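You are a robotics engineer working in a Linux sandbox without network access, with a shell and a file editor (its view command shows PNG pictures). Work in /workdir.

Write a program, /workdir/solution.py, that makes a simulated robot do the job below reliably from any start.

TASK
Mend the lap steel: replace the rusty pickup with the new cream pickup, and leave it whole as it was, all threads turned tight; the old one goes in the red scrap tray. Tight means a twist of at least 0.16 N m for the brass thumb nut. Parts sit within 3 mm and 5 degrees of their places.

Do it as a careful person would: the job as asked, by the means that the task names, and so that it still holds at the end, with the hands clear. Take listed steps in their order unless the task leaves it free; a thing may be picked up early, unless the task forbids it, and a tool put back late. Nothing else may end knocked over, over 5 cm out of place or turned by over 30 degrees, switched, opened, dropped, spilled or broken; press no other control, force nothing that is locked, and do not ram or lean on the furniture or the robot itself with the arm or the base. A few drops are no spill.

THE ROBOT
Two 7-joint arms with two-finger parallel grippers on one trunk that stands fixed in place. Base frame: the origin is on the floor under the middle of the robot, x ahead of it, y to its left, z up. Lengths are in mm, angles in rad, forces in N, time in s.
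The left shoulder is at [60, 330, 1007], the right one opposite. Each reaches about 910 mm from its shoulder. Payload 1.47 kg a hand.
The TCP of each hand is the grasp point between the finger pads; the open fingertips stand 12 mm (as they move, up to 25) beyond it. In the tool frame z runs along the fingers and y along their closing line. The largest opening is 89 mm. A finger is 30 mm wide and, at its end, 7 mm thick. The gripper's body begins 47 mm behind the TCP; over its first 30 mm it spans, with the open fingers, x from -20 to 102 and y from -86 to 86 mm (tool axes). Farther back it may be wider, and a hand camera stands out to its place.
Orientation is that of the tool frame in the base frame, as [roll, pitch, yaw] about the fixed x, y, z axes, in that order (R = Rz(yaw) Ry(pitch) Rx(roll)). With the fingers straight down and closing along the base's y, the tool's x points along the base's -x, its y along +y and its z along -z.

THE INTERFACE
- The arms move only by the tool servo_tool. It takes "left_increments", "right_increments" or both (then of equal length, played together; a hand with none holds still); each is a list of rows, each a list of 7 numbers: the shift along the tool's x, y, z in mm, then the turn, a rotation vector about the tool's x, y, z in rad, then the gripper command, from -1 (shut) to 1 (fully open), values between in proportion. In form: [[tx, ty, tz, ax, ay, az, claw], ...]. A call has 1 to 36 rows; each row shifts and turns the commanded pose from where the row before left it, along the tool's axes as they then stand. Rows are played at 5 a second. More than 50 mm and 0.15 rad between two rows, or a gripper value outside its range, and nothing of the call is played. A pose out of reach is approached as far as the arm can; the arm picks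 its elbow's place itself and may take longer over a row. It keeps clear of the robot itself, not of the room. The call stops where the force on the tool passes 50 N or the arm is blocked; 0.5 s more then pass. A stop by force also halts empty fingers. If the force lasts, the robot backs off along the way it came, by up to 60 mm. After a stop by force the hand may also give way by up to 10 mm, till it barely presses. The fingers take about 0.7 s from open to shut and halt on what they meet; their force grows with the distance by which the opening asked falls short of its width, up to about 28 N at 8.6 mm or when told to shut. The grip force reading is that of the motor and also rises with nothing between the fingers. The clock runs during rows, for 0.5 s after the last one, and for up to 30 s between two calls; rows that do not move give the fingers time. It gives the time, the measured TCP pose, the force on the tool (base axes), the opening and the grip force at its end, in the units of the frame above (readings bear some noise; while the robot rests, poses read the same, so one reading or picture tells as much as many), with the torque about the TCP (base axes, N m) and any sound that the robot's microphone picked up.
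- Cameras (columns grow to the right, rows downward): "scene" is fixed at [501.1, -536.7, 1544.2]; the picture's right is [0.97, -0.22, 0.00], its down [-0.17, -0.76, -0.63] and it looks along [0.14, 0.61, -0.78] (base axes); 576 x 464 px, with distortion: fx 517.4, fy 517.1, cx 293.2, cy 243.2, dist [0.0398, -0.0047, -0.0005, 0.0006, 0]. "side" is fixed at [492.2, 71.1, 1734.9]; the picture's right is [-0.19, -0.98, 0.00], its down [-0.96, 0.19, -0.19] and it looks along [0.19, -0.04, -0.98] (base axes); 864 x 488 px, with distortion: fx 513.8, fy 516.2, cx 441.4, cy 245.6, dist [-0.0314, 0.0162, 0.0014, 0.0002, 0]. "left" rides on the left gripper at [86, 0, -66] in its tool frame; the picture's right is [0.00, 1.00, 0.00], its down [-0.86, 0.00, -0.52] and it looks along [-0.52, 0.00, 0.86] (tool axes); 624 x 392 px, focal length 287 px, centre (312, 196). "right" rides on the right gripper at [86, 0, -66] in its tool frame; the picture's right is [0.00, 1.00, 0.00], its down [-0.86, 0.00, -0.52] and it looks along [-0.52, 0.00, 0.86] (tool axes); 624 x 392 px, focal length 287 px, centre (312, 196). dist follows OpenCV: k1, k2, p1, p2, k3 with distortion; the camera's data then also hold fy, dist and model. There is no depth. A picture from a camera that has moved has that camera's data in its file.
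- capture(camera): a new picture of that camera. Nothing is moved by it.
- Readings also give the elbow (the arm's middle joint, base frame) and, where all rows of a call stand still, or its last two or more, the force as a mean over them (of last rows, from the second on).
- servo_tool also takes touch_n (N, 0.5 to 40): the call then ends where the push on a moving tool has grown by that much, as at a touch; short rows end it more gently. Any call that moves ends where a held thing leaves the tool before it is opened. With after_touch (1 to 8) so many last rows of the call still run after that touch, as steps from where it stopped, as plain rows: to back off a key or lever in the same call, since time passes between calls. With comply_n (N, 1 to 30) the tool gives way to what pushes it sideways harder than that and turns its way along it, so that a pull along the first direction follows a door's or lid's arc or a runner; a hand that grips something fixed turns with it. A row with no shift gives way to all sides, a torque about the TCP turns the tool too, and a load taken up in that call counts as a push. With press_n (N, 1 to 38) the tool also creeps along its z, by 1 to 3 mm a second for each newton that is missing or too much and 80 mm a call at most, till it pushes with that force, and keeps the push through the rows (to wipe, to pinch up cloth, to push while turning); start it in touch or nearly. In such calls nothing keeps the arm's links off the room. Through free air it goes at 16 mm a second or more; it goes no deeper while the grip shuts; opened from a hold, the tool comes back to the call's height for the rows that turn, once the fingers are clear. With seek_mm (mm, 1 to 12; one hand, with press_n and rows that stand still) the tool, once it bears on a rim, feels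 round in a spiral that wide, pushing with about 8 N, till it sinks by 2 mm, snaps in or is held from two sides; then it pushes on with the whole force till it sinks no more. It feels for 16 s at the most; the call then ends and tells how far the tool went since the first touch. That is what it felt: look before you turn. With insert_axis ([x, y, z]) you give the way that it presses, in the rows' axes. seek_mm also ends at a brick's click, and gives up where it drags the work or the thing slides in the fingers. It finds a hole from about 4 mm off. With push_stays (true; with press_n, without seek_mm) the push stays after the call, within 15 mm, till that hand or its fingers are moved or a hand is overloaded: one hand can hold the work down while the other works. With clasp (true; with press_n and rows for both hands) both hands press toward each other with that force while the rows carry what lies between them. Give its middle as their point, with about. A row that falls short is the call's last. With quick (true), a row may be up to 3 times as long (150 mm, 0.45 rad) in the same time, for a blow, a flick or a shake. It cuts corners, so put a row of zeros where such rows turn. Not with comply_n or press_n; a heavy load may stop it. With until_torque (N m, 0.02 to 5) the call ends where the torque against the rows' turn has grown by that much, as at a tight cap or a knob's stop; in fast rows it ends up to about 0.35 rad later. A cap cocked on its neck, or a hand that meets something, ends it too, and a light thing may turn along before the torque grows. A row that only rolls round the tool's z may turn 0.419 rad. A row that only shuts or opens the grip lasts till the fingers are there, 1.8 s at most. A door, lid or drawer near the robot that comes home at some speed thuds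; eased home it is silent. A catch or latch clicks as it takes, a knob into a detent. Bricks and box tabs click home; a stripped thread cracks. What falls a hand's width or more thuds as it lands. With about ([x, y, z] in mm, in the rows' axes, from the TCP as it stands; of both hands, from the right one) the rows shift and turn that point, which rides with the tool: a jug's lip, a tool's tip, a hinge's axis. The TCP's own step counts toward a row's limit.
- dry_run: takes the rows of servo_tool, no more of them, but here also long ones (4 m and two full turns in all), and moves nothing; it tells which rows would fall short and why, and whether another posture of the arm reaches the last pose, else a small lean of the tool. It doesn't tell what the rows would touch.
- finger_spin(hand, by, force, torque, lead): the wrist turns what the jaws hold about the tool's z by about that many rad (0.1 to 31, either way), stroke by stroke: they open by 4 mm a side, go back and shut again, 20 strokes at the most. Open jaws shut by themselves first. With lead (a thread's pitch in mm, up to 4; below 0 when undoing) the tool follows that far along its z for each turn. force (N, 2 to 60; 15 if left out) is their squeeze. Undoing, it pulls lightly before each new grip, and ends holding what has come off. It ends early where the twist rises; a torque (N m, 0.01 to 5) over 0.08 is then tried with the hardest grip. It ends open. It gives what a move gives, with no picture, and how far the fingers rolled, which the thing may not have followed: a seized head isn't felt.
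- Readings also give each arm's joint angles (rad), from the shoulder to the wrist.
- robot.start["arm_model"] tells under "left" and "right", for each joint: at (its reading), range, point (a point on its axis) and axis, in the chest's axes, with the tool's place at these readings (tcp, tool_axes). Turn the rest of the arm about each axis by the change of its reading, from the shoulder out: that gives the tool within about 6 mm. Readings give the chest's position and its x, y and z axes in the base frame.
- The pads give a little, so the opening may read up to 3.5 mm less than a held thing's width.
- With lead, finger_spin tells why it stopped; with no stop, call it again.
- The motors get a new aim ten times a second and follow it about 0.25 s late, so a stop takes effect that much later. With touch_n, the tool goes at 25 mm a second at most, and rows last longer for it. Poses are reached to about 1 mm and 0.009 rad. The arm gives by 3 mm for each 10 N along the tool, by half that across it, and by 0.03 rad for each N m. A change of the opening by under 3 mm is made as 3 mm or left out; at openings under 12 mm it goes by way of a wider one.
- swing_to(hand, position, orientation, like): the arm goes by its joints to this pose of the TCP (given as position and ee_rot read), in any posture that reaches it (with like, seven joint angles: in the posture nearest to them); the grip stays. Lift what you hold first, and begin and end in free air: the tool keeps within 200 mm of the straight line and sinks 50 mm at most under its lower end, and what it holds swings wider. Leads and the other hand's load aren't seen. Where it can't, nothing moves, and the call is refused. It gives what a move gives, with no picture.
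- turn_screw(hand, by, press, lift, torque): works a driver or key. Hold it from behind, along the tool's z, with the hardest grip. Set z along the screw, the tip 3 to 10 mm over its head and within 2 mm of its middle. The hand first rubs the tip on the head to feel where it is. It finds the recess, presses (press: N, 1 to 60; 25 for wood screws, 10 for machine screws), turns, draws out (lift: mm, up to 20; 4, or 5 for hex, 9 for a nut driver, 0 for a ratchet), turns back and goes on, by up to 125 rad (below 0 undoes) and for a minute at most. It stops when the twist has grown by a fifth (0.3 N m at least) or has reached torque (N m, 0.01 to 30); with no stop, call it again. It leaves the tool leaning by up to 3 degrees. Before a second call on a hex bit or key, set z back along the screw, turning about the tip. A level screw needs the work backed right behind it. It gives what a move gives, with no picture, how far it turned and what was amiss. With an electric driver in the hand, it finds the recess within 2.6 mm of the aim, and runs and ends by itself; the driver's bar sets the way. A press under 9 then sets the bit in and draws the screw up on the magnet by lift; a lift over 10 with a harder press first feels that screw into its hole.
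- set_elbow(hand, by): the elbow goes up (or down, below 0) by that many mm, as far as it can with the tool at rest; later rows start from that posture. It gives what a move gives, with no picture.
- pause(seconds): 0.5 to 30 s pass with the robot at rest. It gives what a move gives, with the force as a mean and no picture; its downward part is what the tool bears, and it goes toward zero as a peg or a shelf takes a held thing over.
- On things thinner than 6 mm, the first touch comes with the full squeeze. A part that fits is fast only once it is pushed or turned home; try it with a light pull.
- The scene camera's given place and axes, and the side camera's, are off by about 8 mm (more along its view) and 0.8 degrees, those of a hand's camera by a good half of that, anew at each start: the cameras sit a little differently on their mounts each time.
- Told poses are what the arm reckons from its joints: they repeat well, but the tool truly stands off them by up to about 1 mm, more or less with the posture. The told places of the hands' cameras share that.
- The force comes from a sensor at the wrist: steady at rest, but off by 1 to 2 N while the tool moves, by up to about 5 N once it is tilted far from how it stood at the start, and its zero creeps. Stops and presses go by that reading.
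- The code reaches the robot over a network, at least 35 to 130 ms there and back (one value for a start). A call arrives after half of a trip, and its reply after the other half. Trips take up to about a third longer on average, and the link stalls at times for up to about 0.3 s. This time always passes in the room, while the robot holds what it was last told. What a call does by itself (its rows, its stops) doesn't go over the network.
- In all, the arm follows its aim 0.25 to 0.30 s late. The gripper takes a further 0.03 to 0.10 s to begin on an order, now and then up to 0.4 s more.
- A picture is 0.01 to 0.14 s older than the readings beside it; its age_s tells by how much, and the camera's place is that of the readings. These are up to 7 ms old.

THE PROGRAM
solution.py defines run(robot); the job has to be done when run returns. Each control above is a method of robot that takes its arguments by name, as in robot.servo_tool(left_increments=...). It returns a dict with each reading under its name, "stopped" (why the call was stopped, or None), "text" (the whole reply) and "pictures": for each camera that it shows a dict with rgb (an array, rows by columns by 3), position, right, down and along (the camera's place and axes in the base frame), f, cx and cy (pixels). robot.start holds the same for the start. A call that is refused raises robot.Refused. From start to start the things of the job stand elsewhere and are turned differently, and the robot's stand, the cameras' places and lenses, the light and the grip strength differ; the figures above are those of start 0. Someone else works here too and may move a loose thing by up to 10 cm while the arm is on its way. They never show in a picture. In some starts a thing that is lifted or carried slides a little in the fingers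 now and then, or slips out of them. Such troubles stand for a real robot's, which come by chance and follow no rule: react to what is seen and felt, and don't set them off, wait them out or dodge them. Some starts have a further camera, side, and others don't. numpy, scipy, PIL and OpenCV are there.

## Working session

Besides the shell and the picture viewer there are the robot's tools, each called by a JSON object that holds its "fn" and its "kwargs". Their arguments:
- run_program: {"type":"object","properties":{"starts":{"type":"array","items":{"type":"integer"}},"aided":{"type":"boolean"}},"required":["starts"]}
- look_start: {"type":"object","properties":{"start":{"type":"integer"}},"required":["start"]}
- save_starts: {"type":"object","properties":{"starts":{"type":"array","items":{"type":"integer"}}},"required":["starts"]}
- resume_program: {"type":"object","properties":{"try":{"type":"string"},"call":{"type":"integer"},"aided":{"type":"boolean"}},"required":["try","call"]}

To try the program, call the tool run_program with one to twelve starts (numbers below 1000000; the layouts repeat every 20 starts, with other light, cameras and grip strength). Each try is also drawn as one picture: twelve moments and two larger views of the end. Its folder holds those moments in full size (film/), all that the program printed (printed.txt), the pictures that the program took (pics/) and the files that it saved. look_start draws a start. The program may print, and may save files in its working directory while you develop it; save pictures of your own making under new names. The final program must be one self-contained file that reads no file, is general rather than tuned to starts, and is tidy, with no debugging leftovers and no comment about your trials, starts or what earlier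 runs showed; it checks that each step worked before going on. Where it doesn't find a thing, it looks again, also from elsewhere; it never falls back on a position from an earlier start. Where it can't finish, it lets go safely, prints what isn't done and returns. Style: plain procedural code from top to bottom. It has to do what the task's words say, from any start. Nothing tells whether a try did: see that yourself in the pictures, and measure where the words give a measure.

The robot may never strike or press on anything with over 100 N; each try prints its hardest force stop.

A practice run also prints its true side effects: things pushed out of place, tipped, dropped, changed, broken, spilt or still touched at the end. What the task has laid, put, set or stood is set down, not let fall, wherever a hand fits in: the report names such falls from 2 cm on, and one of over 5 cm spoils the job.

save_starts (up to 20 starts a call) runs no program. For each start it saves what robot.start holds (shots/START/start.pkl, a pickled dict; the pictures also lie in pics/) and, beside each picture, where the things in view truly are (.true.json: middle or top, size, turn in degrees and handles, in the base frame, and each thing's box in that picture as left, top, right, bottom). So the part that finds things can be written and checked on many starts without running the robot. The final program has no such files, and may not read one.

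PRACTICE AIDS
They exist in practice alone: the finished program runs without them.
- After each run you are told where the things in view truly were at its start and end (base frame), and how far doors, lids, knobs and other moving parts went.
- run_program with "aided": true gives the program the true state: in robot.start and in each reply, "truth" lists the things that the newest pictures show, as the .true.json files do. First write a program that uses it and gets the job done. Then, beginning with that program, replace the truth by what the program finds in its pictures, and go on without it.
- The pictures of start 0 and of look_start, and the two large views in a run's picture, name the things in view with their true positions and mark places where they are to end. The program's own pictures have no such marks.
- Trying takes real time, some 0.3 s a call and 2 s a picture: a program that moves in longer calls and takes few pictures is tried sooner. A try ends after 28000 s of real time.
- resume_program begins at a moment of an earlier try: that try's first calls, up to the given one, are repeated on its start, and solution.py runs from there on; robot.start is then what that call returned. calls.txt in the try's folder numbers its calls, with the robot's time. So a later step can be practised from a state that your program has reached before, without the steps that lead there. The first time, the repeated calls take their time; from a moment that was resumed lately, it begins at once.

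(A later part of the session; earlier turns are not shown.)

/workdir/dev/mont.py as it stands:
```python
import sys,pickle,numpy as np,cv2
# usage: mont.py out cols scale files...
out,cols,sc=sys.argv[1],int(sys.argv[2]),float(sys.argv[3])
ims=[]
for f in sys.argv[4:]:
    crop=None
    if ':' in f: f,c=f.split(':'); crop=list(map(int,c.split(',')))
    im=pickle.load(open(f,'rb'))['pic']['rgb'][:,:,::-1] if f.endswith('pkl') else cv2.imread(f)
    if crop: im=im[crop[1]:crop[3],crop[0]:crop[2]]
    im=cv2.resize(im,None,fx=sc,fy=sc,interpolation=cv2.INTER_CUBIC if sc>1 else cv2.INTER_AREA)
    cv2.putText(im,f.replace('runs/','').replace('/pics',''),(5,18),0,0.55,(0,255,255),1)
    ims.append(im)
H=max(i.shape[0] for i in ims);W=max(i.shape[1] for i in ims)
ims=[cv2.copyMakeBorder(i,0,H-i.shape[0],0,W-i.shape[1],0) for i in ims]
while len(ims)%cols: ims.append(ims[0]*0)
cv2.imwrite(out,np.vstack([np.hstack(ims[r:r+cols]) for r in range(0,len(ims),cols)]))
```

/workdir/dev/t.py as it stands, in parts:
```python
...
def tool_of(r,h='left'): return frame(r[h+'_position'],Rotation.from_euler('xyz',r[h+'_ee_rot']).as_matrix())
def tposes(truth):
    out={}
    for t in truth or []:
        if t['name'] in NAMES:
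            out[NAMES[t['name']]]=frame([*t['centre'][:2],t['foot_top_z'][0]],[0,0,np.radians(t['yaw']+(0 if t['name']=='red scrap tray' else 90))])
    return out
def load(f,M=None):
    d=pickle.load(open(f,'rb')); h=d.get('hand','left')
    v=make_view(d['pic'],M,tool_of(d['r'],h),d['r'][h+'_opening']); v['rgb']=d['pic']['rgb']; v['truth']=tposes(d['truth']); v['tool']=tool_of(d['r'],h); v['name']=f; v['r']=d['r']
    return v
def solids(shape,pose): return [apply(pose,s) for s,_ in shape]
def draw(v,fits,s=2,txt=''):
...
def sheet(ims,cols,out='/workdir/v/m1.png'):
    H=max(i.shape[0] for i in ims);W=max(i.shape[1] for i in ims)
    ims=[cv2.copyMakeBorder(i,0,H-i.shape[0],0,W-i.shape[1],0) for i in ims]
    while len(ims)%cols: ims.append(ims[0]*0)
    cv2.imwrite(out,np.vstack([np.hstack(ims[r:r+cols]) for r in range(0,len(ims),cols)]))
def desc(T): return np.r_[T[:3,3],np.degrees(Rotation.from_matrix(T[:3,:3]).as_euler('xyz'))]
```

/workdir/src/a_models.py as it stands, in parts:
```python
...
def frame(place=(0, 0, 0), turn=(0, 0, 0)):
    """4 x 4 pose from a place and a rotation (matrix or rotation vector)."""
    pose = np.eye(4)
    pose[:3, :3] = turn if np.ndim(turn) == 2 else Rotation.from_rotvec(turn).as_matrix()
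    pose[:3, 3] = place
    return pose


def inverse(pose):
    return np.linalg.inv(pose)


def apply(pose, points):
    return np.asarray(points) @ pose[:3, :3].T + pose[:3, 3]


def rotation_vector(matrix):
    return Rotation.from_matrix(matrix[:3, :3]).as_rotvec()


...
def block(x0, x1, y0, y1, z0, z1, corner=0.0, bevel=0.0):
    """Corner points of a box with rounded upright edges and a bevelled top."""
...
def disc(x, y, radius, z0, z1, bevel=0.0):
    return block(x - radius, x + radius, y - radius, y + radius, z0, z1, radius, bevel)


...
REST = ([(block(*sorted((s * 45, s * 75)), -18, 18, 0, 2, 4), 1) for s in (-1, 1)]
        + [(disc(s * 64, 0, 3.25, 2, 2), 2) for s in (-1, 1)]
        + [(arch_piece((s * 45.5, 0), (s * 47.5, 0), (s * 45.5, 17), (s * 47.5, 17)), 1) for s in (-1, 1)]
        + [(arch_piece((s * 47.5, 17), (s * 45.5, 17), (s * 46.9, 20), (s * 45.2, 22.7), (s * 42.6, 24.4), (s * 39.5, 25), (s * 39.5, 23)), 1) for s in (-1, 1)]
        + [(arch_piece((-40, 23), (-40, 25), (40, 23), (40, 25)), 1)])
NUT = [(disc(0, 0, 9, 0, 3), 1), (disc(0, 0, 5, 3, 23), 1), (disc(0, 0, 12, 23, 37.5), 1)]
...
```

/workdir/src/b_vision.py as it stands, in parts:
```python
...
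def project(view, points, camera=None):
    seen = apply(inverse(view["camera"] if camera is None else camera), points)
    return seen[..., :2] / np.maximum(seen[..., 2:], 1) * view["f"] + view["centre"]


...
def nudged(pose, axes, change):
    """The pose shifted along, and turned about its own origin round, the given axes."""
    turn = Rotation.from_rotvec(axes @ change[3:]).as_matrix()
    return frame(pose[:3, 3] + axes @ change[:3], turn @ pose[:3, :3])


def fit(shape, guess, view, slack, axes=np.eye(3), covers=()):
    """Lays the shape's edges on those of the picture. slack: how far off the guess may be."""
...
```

View /workdir/v/m1.png

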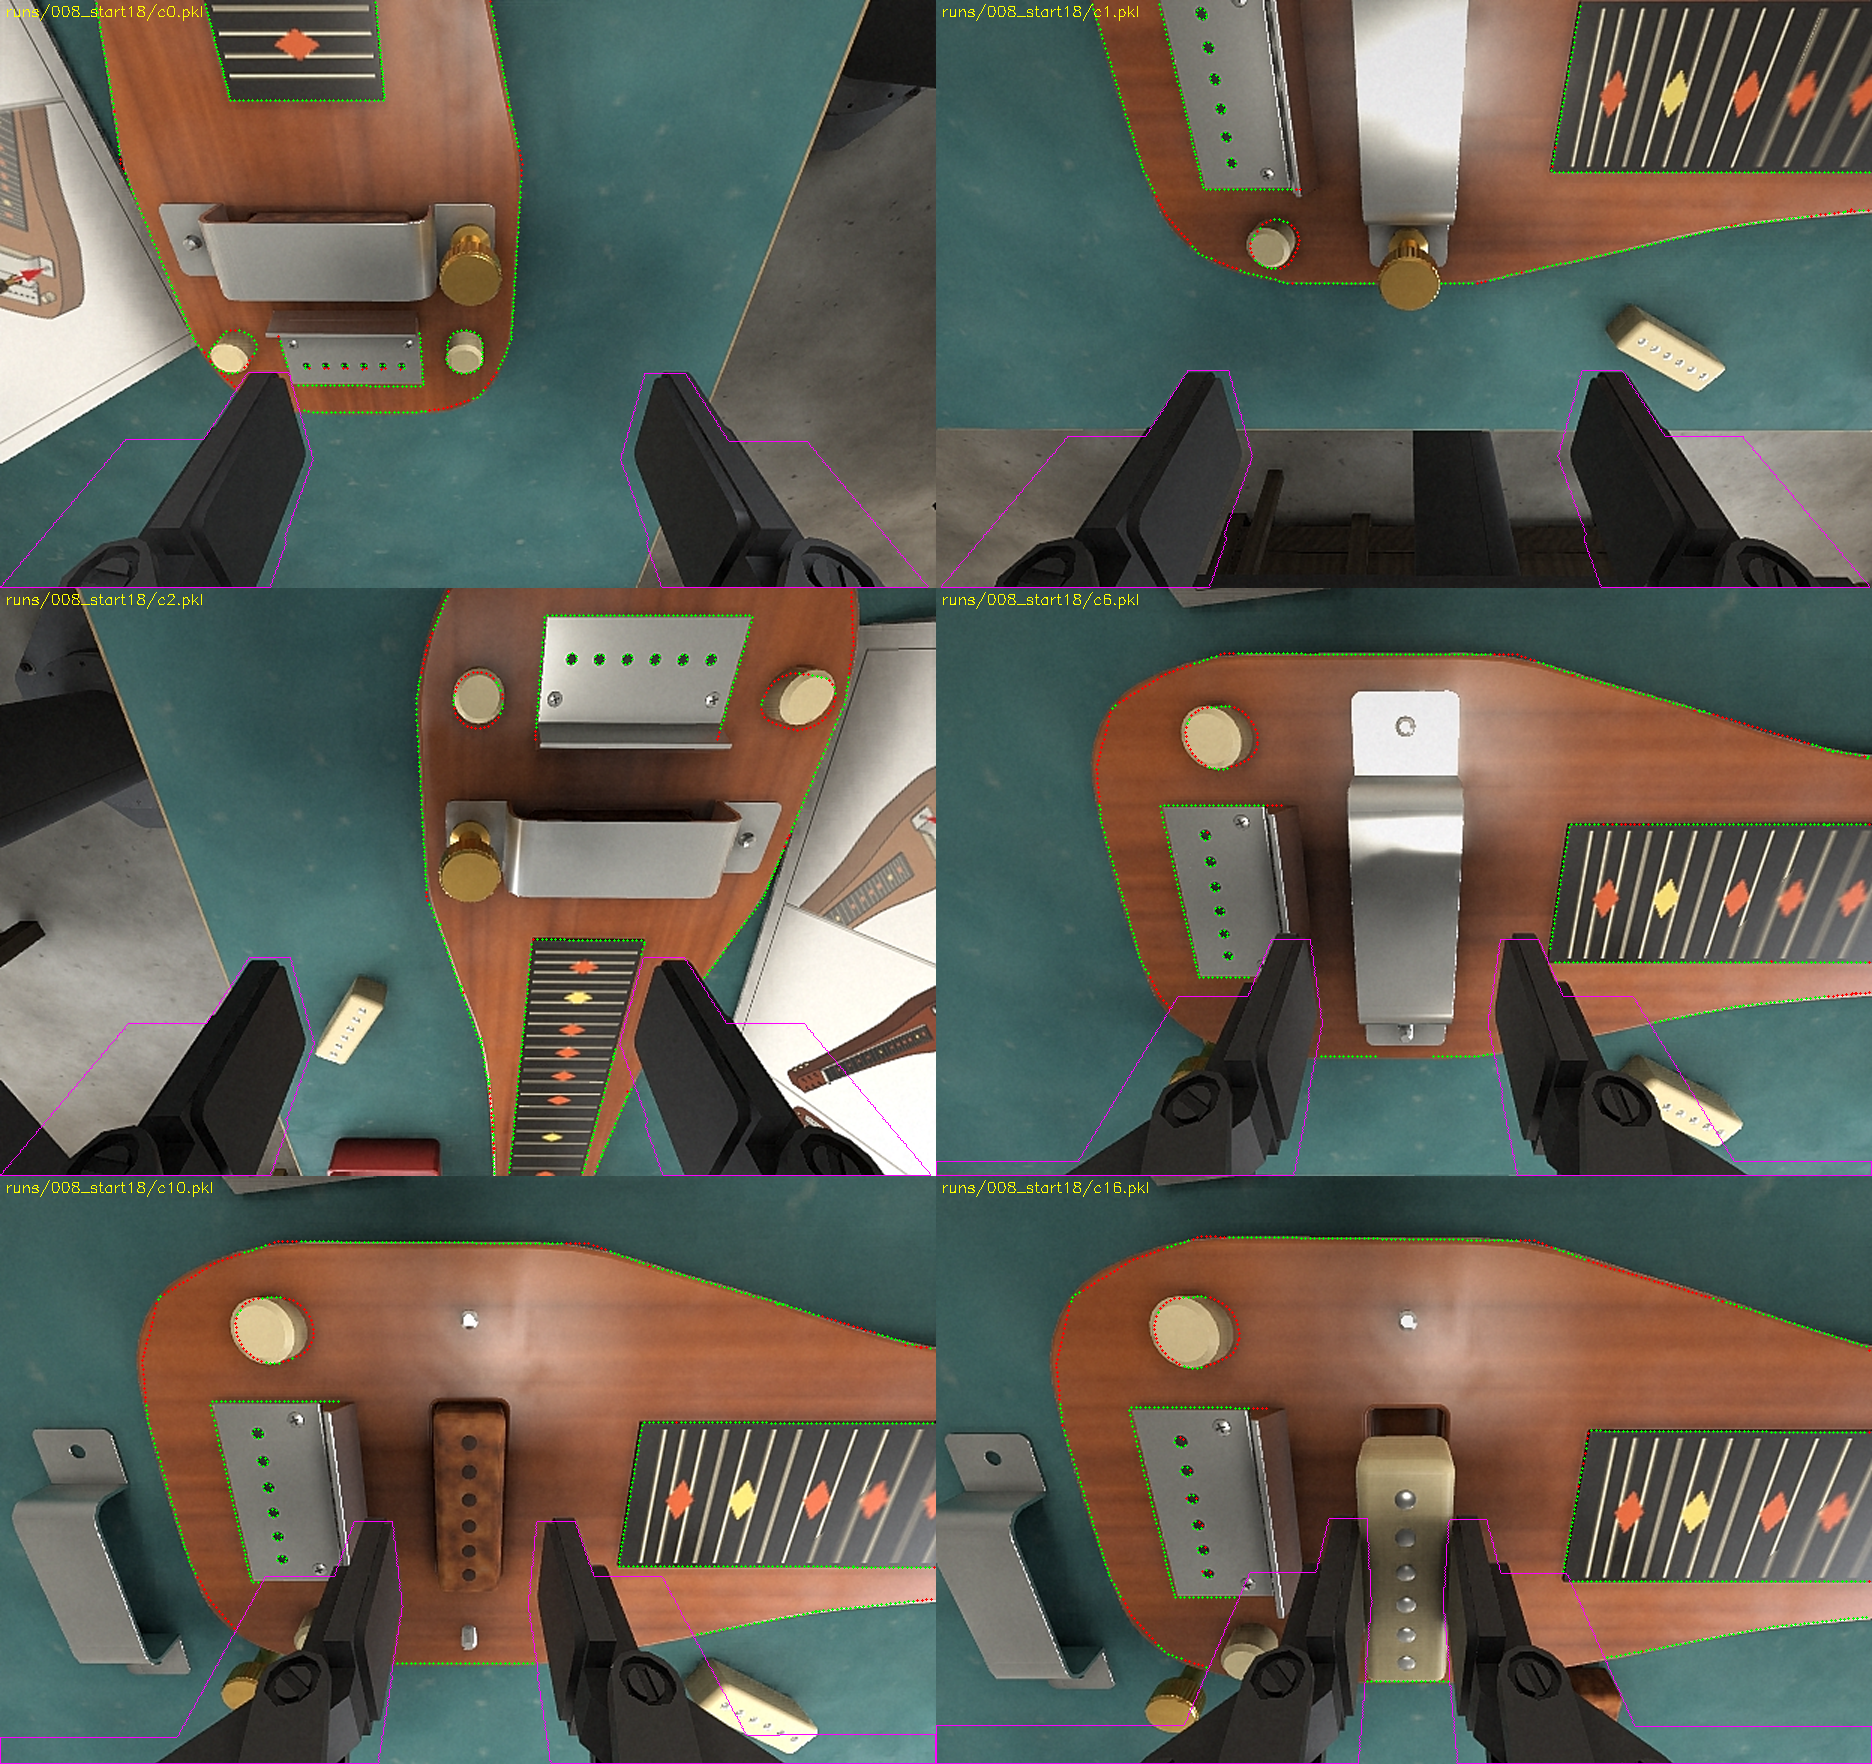

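```bash
cd /workdir && python3 dev/mont.py v/m1.png 6 0.5 runs/006_start0/m*.pkl; python3 - <<'EOF'
exec(open('/workdir/dev/t.py').read())
for f in sorted(glob.glob('runs/00[2-7]*/*.pkl')):
    d=pickle.load(open(f,'rb'))
    if 'r' not in d or 'pic' not in d: print(f,list(d)); continue
    if '006' in f and 'm00' not in f and 'm32' not in f and 'm31' not in f: continue
    print(f[5:], d.get('hand'),desc(tool_of(d['r']))[[0,1,2,5]].round(), {k:desc(T)[[0,1,2,5]].round().astype(int).tolist() for k,T in tposes(d['truth']).items() if k!='tray'})
EOF
```

```text
002_start0/a0.pkl None [599. 200. 950. 180.] {'new': [594, -16, 740, -94], 'rest': [735, 200, 782, 0], 'nut': [671, 200, 784, 0], 'old': [735, 200, 772, 0]}
002_start0/a1.pkl None [700. 200. 879. 180.] {'new': [594, -16, 740, -94], 'rest': [735, 200, 782, 0], 'nut': [671, 200, 784, 0], 'old': [735, 200, 772, 0]}
002_start0/a2.pkl None [672. 199. 850. 180.] {'new': [594, -16, 740, -94], 'rest': [735, 200, 782, 0], 'nut': [671, 200, 784, 0], 'old': [735, 200, 772, 0]}
002_start0/a3.pkl None [ 734.  201.  850. -180.] {'new': [594, -16, 740, -94], 'rest': [735, 200, 782, 0], 'nut': [671, 200, 784, 0], 'old': [735, 200, 772, 0]}
002_start0/a4.pkl None [734. 198. 854. 149.] {'new': [594, -16, 740, -94], 'rest': [735, 200, 782, 0], 'nut': [671, 200, 784, 0], 'old': [735, 200, 772, 0]}
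002_start0/a5.pkl None [736. 203. 860. -90.] {'new': [594, -16, 740, -94], 'rest': [735, 200, 782, 0], 'nut': [671, 200, 784, 0], 'old': [735, 200, 772, 0]}
002_start0/a6.pkl None [ 760.  130.  960. -180.] {'new': [594, -16, 740, -94], 'rest': [735, 200, 782, 0], 'nut': [671, 200, 784, 0], 'old': [735, 200, 772, 0]}
002_start0/a7.pkl None [781.  31. 960. 180.] {'new': [594, -16, 740, -94], 'rest': [735, 200, 782, 0], 'nut': [671, 200, 784, 0], 'old': [735, 200, 772, 0]}
002_start0/a8.pkl None [779. 220. 960. 180.] {'new': [594, -16, 740, -94], 'rest': [735, 200, 782, 0], 'nut': [671, 200, 784, 0], 'old': [735, 200, 772, 0]}
002_start0/a9.pkl None [ 595.  -16.  810. -180.] {'new': [594, -16, 740, -94], 'rest': [735, 200, 782, 0], 'nut': [671, 200, 784, 0], 'old': [735, 200, 772, 0]}
003_start0/b0.pkl None [670. 201. 870. -90.] {'new': [594, -16, 740, -94], 'rest': [735, 200, 782, 0], 'nut': [671, 200, 784, 0], 'old': [735, 200, 772, 0]}
003_start0/b1.pkl None [671. 200. 833. -90.] {'new': [594, -16, 740, -94], 'rest': [735, 200, 782, 0], 'nut': [671, 200, 784, 0], 'old': [735, 200, 772, 0]}
003_start0/b2.pkl None [671. 200. 835.  90.] {'new': [594, -16, 740, -94], 'rest': [735, 200, 782, 0], 'nut': [671, 200, 785, 0], 'old': [735, 200, 772, 0]}
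003_start0/b3.pkl None [671. 200. 838. 170.] {'new': [594, -16, 740, -94], 'rest': [735, 200, 782, 0], 'nut': [671, 200, 788, -101], 'old': [735, 200, 772, 0]}
004_start0/c0.pkl None [671. 200. 845. 161.] {'new': [594, -16, 740, -94], 'rest': [735, 200, 782, 0], 'nut': [671, 200, 794, 70], 'old': [735, 200, 772, 0]}
004_start0/c1.pkl None [670. 200. 876. 161.] {'new': [594, -16, 740, -94], 'rest': [735, 200, 782, 0], 'nut': [671, 200, 825, 70], 'old': [735, 200, 772, 0]}
005_start0/d0.pkl None [ 619.  301.  851. -180.] {'new': [594, -16, 740, -94], 'rest': [735, 200, 782, 0], 'nut': [621, 300, 740, 89], 'old': [735, 200, 772, 0]}
005_start0/d1.pkl None [736. 200. 870. 180.] {'new': [594, -16, 740, -94], 'rest': [735, 200, 782, 0], 'nut': [621, 300, 740, 89], 'old': [735, 200, 772, 0]}
005_start0/d2.pkl None [736. 200. 822. 180.] {'new': [594, -16, 740, -94], 'rest': [735, 200, 782, 0], 'nut': [621, 300, 740, 89], 'old': [735, 200, 772, 0]}
005_start0/d3.pkl None [735. 199. 883. 180.] {'new': [594, -16, 740, -94], 'rest': [735, 200, 843, 0], 'nut': [621, 300, 740, 89], 'old': [735, 200, 772, 0]}
005_start0/d4.pkl None [ 650.  389.  790. -180.] {'new': [594, -16, 740, -94], 'rest': [650, 389, 750, 0], 'nut': [621, 300, 740, 89], 'old': [735, 200, 772, 0]}
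005_start0/d5.pkl None [650. 390. 839. 180.] {'new': [594, -16, 740, -94], 'rest': [650, 389, 740, 0], 'nut': [621, 300, 740, 89], 'old': [735, 200, 772, 0]}
005_start0/d6.pkl None [736. 201. 871. 180.] {'new': [594, -16, 740, -94], 'rest': [650, 389, 740, 0], 'nut': [621, 300, 740, 89], 'old': [735, 200, 772, 0]}
005_start0/d7.pkl None [ 735.  199.  866. -172.] {'new': [594, -16, 740, -94], 'rest': [650, 389, 740, 0], 'nut': [621, 300, 740, 89], 'old': [735, 200, 772, 0]}
005_start0/d8.pkl None [735. 200. 808. 180.] {'new': [594, -16, 740, -94], 'rest': [650, 389, 740, 0], 'nut': [621, 300, 740, 89], 'old': [735, 200, 772, 0]}
005_start0/d9.pkl None [735. 200. 872. 180.] {'new': [594, -16, 740, -94], 'rest': [650, 389, 740, 0], 'nut': [621, 300, 740, 89], 'old': [735, 201, 836, 0]}
006_start0/m00.pkl None [600. 101. 800.  90.] {'new': [594, -16, 740, -94], 'rest': [650, 389, 740, 0], 'nut': [621, 300, 740, 89], 'old': [600, 100, 740, -90]}
006_start0/m31.pkl None [ 582.  -54.  837. -180.] {'new': [594, -16, 740, -94], 'rest': [650, 389, 740, 0], 'nut': [621, 300, 740, 89], 'old': [600, 100, 740, -90]}
006_start0/m32.pkl None [ 582.  -54.  837. -180.] {'new': [594, -16, 740, -94], 'rest': [650, 389, 740, 0], 'nut': [621, 300, 740, 89], 'old': [600, 100, 740, -90]}
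007_start0/n00.pkl None [690. 200. 850.  -0.] {'new': [594, -16, 740, -94], 'rest': [735, 200, 782, 0], 'nut': [671, 200, 784, 0], 'old': [735, 200, 772, 0]}
007_start0/n01.pkl None [690. 200. 850.  -0.] {'new': [594, -16, 740, -94], 'rest': [735, 200, 782, 0], 'nut': [671, 200, 784, 0], 'old': [735, 200, 772, 0]}
007_start0/n02.pkl None [690. 200. 850.  -0.] {'new': [594, -16, 740, -94], 'rest': [735, 200, 782, 0], 'nut': [671, 200, 784, 0], 'old': [735, 200, 772, 0]}
007_start0/n03.pkl None [690. 200. 850.  -0.] {'new': [594, -16, 740, -94], 'rest': [735, 200, 782, 0], 'nut': [671, 200, 784, 0], 'old': [735, 200, 772, 0]}
007_start0/n04.pkl None [690. 200. 850.  -0.] {'new': [594, -16, 740, -94], 'rest': [735, 200, 782, 0], 'nut': [671, 200, 784, 0], 'old': [735, 200, 772, 0]}
007_start0/n05.pkl None [690. 200. 850.  -0.] {'new': [594, -16, 740, -94], 'rest': [735, 200, 782, 0], 'nut': [671, 200, 784, 0], 'old': [735, 200, 772, 0]}
007_start0/n06.pkl None [691. 199. 849.  -0.] {'new': [594, -16, 740, -94], 'rest': [735, 200, 782, 0], 'nut': [671, 200, 784, 0], 'old': [735, 200, 772, 0]}
007_start0/n07.pkl None [691. 199. 849.  -0.] {'new': [594, -16, 740, -94], 'rest': [735, 200, 782, 0], 'nut': [671, 200, 784, 0], 'old': [735, 200, 772, 0]}
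007_start0/n08.pkl None [690. 200. 850.  -0.] {'new': [594, -16, 740, -94], 'rest': [735, 200, 782, 0], 'nut': [671, 200, 784, 0], 'old': [735, 200, 772, 0]}
007_start0/n09.pkl None [690. 200. 850.  -0.] {'new': [594, -16, 740, -94], 'rest': [735, 200, 782, 0], 'nut': [671, 200, 784, 0], 'old': [735, 200, 772, 0]}
007_start0/n10.pkl None [690. 200. 850.  -0.] {'new': [594, -16, 740, -94], 'rest': [735, 200, 782, 0], 'nut': [671, 200, 784, 0], 'old': [735, 200, 772, 0]}
007_start0/n11.pkl None [690. 200. 850.  -0.] {'new': [594, -16, 740, -94], 'rest': [735, 200, 782, 0], 'nut': [671, 200, 784, 0], 'old': [735, 200, 772, 0]}
007_start0/n12.pkl None [690. 200. 850.  -0.] {'new': [594, -16, 740, -94], 'rest': [735, 200, 782, 0], 'nut': [671, 200, 784, 0], 'old': [735, 200, 772, 0]}
007_start0/n13.pkl None [690. 200. 850.  -0.] {'new': [594, -16, 740, -94], 'rest': [735, 200, 782, 0], 'nut': [671, 200, 784, 0], 'old': [735, 200, 772, 0]}
007_start0/n14.pkl None [690. 200. 850.  -0.] {'new': [594, -16, 740, -94], 'rest': [735, 200, 782, 0], 'nut': [671, 200, 784, 0], 'old': [735, 200, 772, 0]}
007_start0/n15.pkl None [690. 200. 850.  -0.] {'new': [594, -16, 740, -94], 'rest': [735, 200, 782, 0], 'nut': [671, 200, 784, 0], 'old': [735, 200, 772, 0]}
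007_start0/n16.pkl None [690. 200. 850.  -0.] {'new': [594, -16, 740, -94], 'rest': [735, 200, 782, 0], 'nut': [671, 200, 784, 0], 'old': [735, 200, 772, 0]}
007_start0/n17.pkl None [690. 198. 849.  -0.] {'new': [594, -16, 740, -94], 'rest': [735, 200, 782, 0], 'nut': [671, 200, 784, 0], 'old': [735, 200, 772, 0]}
007_start0/n18.pkl None [690. 198. 849.  -0.] {'new': [594, -16, 740, -94], 'rest': [735, 200, 782, 0], 'nut': [671, 200, 784, 0], 'old': [735, 200, 772, 0]}
007_start0/n19.pkl None [690. 198. 849.  -0.] {'new': [594, -16, 740, -94], 'rest': [735, 200, 782, 0], 'nut': [671, 200, 784, 0], 'old': [735, 200, 772, 0]}
007_start0/n20.pkl None [690. 198. 849.  -0.] {'new': [594, -16, 740, -94], 'rest': [735, 200, 782, 0], 'nut': [671, 200, 784, 0], 'old': [735, 200, 772, 0]}
007_start0/n21.pkl None [690. 198. 849.  -0.] {'new': [594, -16, 740, -94], 'rest': [735, 200, 782, 0], 'nut': [671, 200, 784, 0], 'old': [735, 200, 772, 0]}
007_start0/n22.pkl None [690. 200. 850.  -0.] {'new': [594, -16, 740, -94], 'rest': [735, 200, 782, 0], 'nut': [671, 200, 784, 0], 'old': [735, 200, 772, 0]}
007_start0/n23.pkl None [690. 200. 850.  -0.] {'new': [594, -16, 740, -94], 'rest': [735, 200, 782, 0], 'nut': [671, 200, 784, 0], 'old': [735, 200, 772, 0]}
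007_start0/n24.pkl None [690. 200. 850.  -0.] {'new': [594, -16, 740, -94], 'rest': [735, 200, 782, 0], 'nut': [671, 200, 784, 0], 'old': [735, 200, 772, 0]}
007_start0/n25.pkl None [694. 200. 849.  -0.] {'new': [594, -16, 740, -94], 'rest': [735, 200, 782, 0], 'nut': [671, 200, 784, 0], 'old': [735, 200, 772, 0]}
007_start0/n26.pkl None [690. 200. 850.  -0.] {'new': [594, -16, 740, -94], 'rest': [735, 200, 782, 0], 'nut': [671, 200, 784, 0], 'old': [735, 200, 772, 0]}
007_start0/n27.pkl None [689. 195. 849.  -0.] {'new': [594, -16, 740, -94], 'rest': [735, 200, 782, 0], 'nut': [671, 200, 784, 0], 'old': [735, 200, 772, 0]}
007_start0/n28.pkl None [690. 200. 850.  -0.] {'new': [594, -16, 740, -94], 'rest': [735, 200, 782, 0], 'nut': [671, 200, 784, 0], 'old': [735, 200, 772, 0]}
007_start0/n29.pkl None [684. 200. 850.  -0.] {'new': [594, -16, 740, -94], 'rest': [735, 200, 782, 0], 'nut': [671, 200, 784, 0], 'old': [735, 200, 772, 0]}
007_start0/n30.pkl None [690. 199. 850.  -0.] {'new': [594, -16, 740, -94], 'rest': [735, 200, 782, 0], 'nut': [671, 200, 784, 0], 'old': [735, 200, 772, 0]}
007_start0/n31.pkl None [690. 200. 880.  -0.] {'new': [594, -16, 740, -94], 'rest': [735, 200, 782, 0], 'nut': [671, 200, 784, 0], 'old': [735, 200, 772, 0]}
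007_start0/n32.pkl None [689. 200. 849.  -0.] {'new': [594, -16, 740, -94], 'rest': [735, 200, 782, 0], 'nut': [671, 200, 784, 0], 'old': [735, 200, 772, 0]}
007_start0/n33.pkl None [689. 169. 850.  -0.] {'new': [594, -16, 740, -94], 'rest': [735, 200, 782, 0], 'nut': [671, 200, 784, 0], 'old': [735, 200, 772, 0]}
007_start0/n34.pkl None [689. 200. 850.  -0.] {'new': [594, -16, 740, -94], 'rest': [735, 200, 782, 0], 'nut': [671, 200, 784, 0], 'old': [735, 200, 772, 0]}
```

View /workdir/v/m1.png

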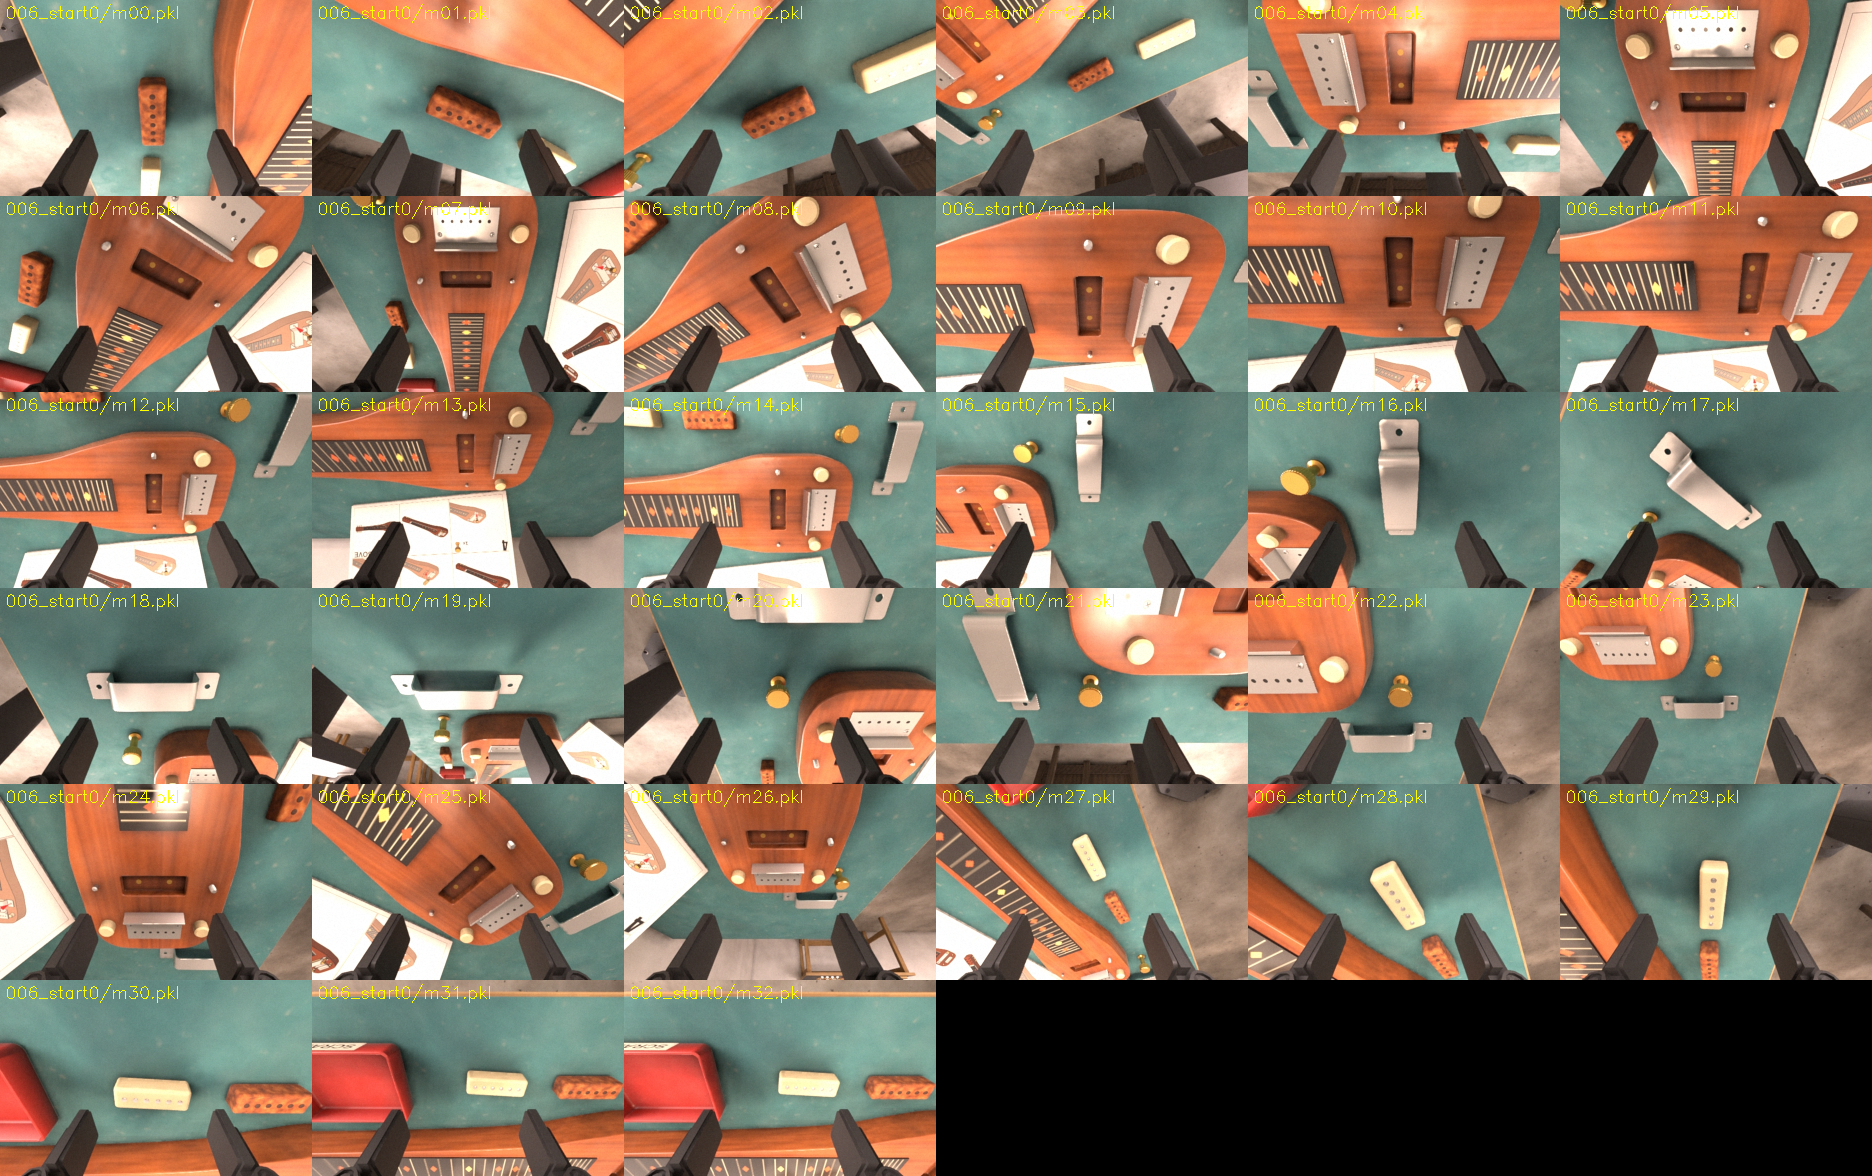

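```bash
cd /workdir && cat > dev/geo.py <<'EOF'
exec(open('/workdir/dev/t.py').read())
def sdist(q,px):
    h=cv2.convexHull(px.astype(np.float32),returnPoints=False).ravel(); V=px[h]; E=np.roll(V,-1,0)-V; L=np.linalg.norm(E,axis=1); k=L>1e-3
    N=E[k][:,::-1]*(1,-1)/L[k,None]; return ((q[:,None]-V[k])*N).sum(2).max(1)
def dist(shape,T,v,q,idx):
    out=np.zeros(len(q))
    for n in np.unique(idx): out[idx==n]=sdist(q[idx==n],project(v,apply(T,shape[n][0])))
    return out
def refine(build,P,items,iters=4,sig=(.7,.7,.7,.003,.003,.003)):
    # items: view, pose, covers
    keys=list(P); sig=np.array(sig)
    for it in range(iters):
        shape=build(P); shapes=[build({**P,k:P[k]+0.05}) for k in keys]
        H=np.eye(len(keys))*0.3; g=np.zeros(len(keys)); F=[]
        for v,T,cov,sl in items:
            f=fit(shape,T,v,sl,covers=cov); F.append(f)
            if 'dbg' not in f: continue
            pts,n,m,px,off,miss,good,_=f['dbg']; q=px+n*off[:,None]
            D=np.array([np.where(m==mat,abs(sdist(px,project(v,apply(f['pose'],s)))),9e9) if mat and apply(inverse(v['camera'])@f['pose'],s)[:,2].min()>15 else np.full(len(q),9e9) for s,mat in shape]); idx=D.argmin(0)
            r=dist(shape,f['pose'],v,q,idx)
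            Jg=np.array([(dist(s,f['pose'],v,q,idx)-r)/0.05 for s in shapes]).T
            Jp=np.array([(dist(shape,nudged(f['pose'],np.eye(3),0.02*u*sl),v,q,idx)-r)/0.02 for u in np.eye(6)]).T
            w=1/(1+(r/(1.5 if it<2 else 0.7))**2)*0.5
            d0=np.r_[f['pose'][:3,3]-T[:3,3],rotation_vector(f['pose']@inverse(T))]/sl
            A=Jp.T@(Jp*w[:,None])+np.eye(6)*3; B=Jp.T@(Jg*w[:,None]); a=Jp.T@(w*r)+d0*3
            H+=Jg.T@(Jg*w[:,None])-B.T@np.linalg.solve(A,B); g+=Jg.T@(w*r)-B.T@np.linalg.solve(A,a)
        d=-np.linalg.solve(H,g)
        for k,x in zip(keys,d): P[k]+=float(np.clip(x,-1.5,1.5))
        print('support',np.mean([f['support'] for f in F]).round(3))
    print({k:round(x,2) for k,x in P.items()}); print('sd',np.sqrt(np.diag(np.linalg.inv(H))))
    return F
EOF
cat > dev/g1.py <<'EOF'
exec(open('/workdir/dev/geo.py').read())
ST={-200:49,-170:52.5,-140:58.5,-100:69,-55:80.5,-40:84,-25:86,55:86,66:85,80:81,92:76,102:68,109:58}
P={f'w{y}':float(w) for y,w in ST.items()}
P.update(end=115.,endw=30,end2=113.5,bev=2.,fw=30,f0=-60,fz=1.5,pw=37,p1=89,pz=2.5,hy=75,hs=10.4,hr=1.75,kx=61,ky=61.5,kr=9.3,kz=14,kb=1.5,px=37,py=12.75,pc=3.5)
def build(P):
    def piece(*st): return np.array([(s*(h-i),y-i*(y>100),z) for y,h in st for s in (-1,1) for z,i in ((0,P['bev']),(-.3*P['bev'],.3*P['bev']),(-P['bev'],0),(-40,0),(-42,2))])
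    st=[(y,P[f'w{y}']) for y in ST]
    W=st[3::-1]+[(-280,43),(-400,38)]
    return ([(piece(*st[3:],(P['end2'],45),(P['end'],P['endw'])),1)]+[(piece(a,b),1) for a,b in zip(W,W[1:])]
    +[(block(-P['fw'],P['fw'],y-95,y if y<-60 else P['f0'],0,P['fz']),2) for y in range(-60,-400,-95)]
    +[(block(-P['pw'],P['pw'],40,P['p1'],0,P['pz']),3)]+[(disc((k-2.5)*P['hs'],P['hy'],P['hr'],P['pz'],P['pz']),4) for k in range(6)]
    +[(block(-38,38,39,44,0,15),0)]+[(disc(s*P['kx'],P['ky'],P['kr'],0,P['kz'],P['kb']),5) for s in (-1,1)]
    +[(block(-P['px'],P['px'],-P['py'],P['py'],0,0,P['pc']),6)])
G=frame([735,200,782]); sl=np.array([.7,.7,.7,.003,.003,.003]); items=[]
for i in (4,5,6,7,8,9,10,11,12,13,14,24,25,26):
    items.append((load(f'runs/006_start0/m{i:02}.pkl',M0),G,[],sl))
for i,x in ((12,0),(16,0),(10,0),(6,0),(0,0),(1,0),(2,0),(3,0)):
    v=load(f'runs/008_start18/c{i}.pkl'); G2=frame([737,99,782])
    cov=solids(REST,G2)+solids(NUT,G2@frame([-64,0,2])) if i<7 else [apply(G2,block(-40,40,-15,15,0,22))]
    items.append((v,G2,cov,np.array([3,3,3,.008,.008,.008])))
F=refine(build,P,items,5)
for f in F: print(desc(f['pose']),round(f['support'],2),f['dbg'][-1])
sheet([draw(items[k][0],[F[k]],1.5) for k in (1,4,11,14)],2)
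EOF
time python3 dev/g1.py
```

```text
support 0.872
support 0.942
support 0.959
support 0.958
support 0.956
{'w-200': 50.27, 'w-170': 53.26, 'w-140': 57.89, 'w-100': 69.15, 'w-55': 80.94, 'w-40': 84.56, 'w-25': 86.48, 'w55': 86.52, 'w66': 85.01, 'w80': 81.43, 'w92': 76.39, 'w102': 68.93, 'w109': 59.46, 'end': 115.18, 'endw': 22.5, 'end2': 113.7, 'bev': 1.4, 'fw': 29.27, 'f0': -60.81, 'fz': 2.66, 'pw': 36.9, 'p1': 88.16, 'pz': 2.44, 'hy': 74.21, 'hs': 10.52, 'hr': 1.64, 'kx': 61.2, 'ky': 62.12, 'kr': 9.63, 'kz': 11.9, 'kb': 0.27, 'px': 36.61, 'py': 12.65, 'pc': 4.01}
sd [0.11 0.11 0.09 0.08 0.08 0.09 0.07 0.07 0.11 0.11 0.12 0.18 0.28 0.1  1.18 0.13 0.13 0.05 0.06 0.13 0.04 0.07 0.08 0.07 0.03 0.03 0.05 0.06 0.03 0.34 0.46 0.07 0.03
 0.27]
[735.21 200.28 782.3   -0.16   0.15   0.14] 0.92 [ 0.04 -0.02  0.1  -0.    0.14  0.15]
[734.98 199.97 781.72   0.03   0.11  -0.04] 0.93 [ 0.4   0.1   0.21 -0.31  0.08  0.03]
[734.73 200.14 782.    -0.12   0.02  -0.1 ] 0.95 [-0.17 -0.26  0.15  0.23 -0.13  0.13]
[734.57 199.9  781.89  -0.1    0.1   -0.05] 0.96 [ 0.48 -0.46  0.26 -0.57  0.2   0.04]
[735.06 199.9  781.89  -0.01   0.03  -0.07] 0.94 [-0.14 -0.61  0.03 -0.1   0.28  0.25]
[735.25 199.85 781.95   0.     0.05   0.  ] 0.89 [ 0.14 -0.66 -0.04 -0.13  0.04 -0.11]
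[734.83 199.57 782.17   0.03   0.02  -0.01] 0.92 [-0.21 -0.13  0.15 -0.1   0.18 -0.58]
[735.13 200.41 781.76   0.1    0.05   0.06] 0.96 [ 0.2  -0.06 -0.06 -0.09  0.03  0.02]
[734.92 199.62 781.86   0.15   0.1    0.06] 0.97 [ 0.33 -0.52  0.22 -0.2   0.2  -0.38]
[735.36 199.92 781.66   0.07  -0.     0.07] 0.91 [ 0.23 -0.77  0.14 -0.14  0.14 -0.12]
[735.12 199.68 781.49   0.06   0.13  -0.01] 0.97 [ 0.41 -0.67  0.16 -0.24  0.2  -0.43]
[735.   199.92 782.21   0.07   0.04  -0.02] 0.92 [ 0.2   1.11  0.23 -0.12  0.12  0.03]
[735.33 200.   781.7    0.09   0.04   0.04] 0.99 [ 0.35  0.41  0.24 -0.2   0.21  0.  ]
[735.02 199.72 782.06   0.15  -0.01  -0.03] 0.95 [ 0.18  0.01  0.01  0.11 -0.2 ]
[738.24  99.64 781.96  -0.09   0.24   0.08] 0.99 [-0.31  0.08 -0.3   0.2  -0.22]
[738.1   99.77 781.21  -0.08   0.22   0.07] 0.99 [-0.36  0.13 -0.41  0.22 -0.26]
[738.12  99.32 781.47  -0.11   0.13   0.06] 0.98 [-0.34  0.21 -0.28  0.18 -0.24]
[738.07  99.51 781.51  -0.17   0.08   0.12] 0.98 [-0.29  0.02 -0.26  0.15 -0.28]
[734.92  97.47 780.63   0.11  -0.     0.09] 0.99 [-0.05  0.51  0.01 -0.03 -0.14  0.16]
[737.61  98.95 780.92   0.02   0.01   0.07] 1.0 [-0.24  0.15 -0.08  0.27 -0.18]
[736.25 101.68 780.97  -0.37   0.02   0.09] 0.93 [ 0.29  0.25  0.02  0.22 -0.04  0.56]
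[737.59  99.05 780.87  -0.01   0.03  -0.01] 0.99 [-0.39  0.01 -0.22  0.41 -0.21]
real	0m19.960s
user	0m33.499s
sys	0m1.079s
```

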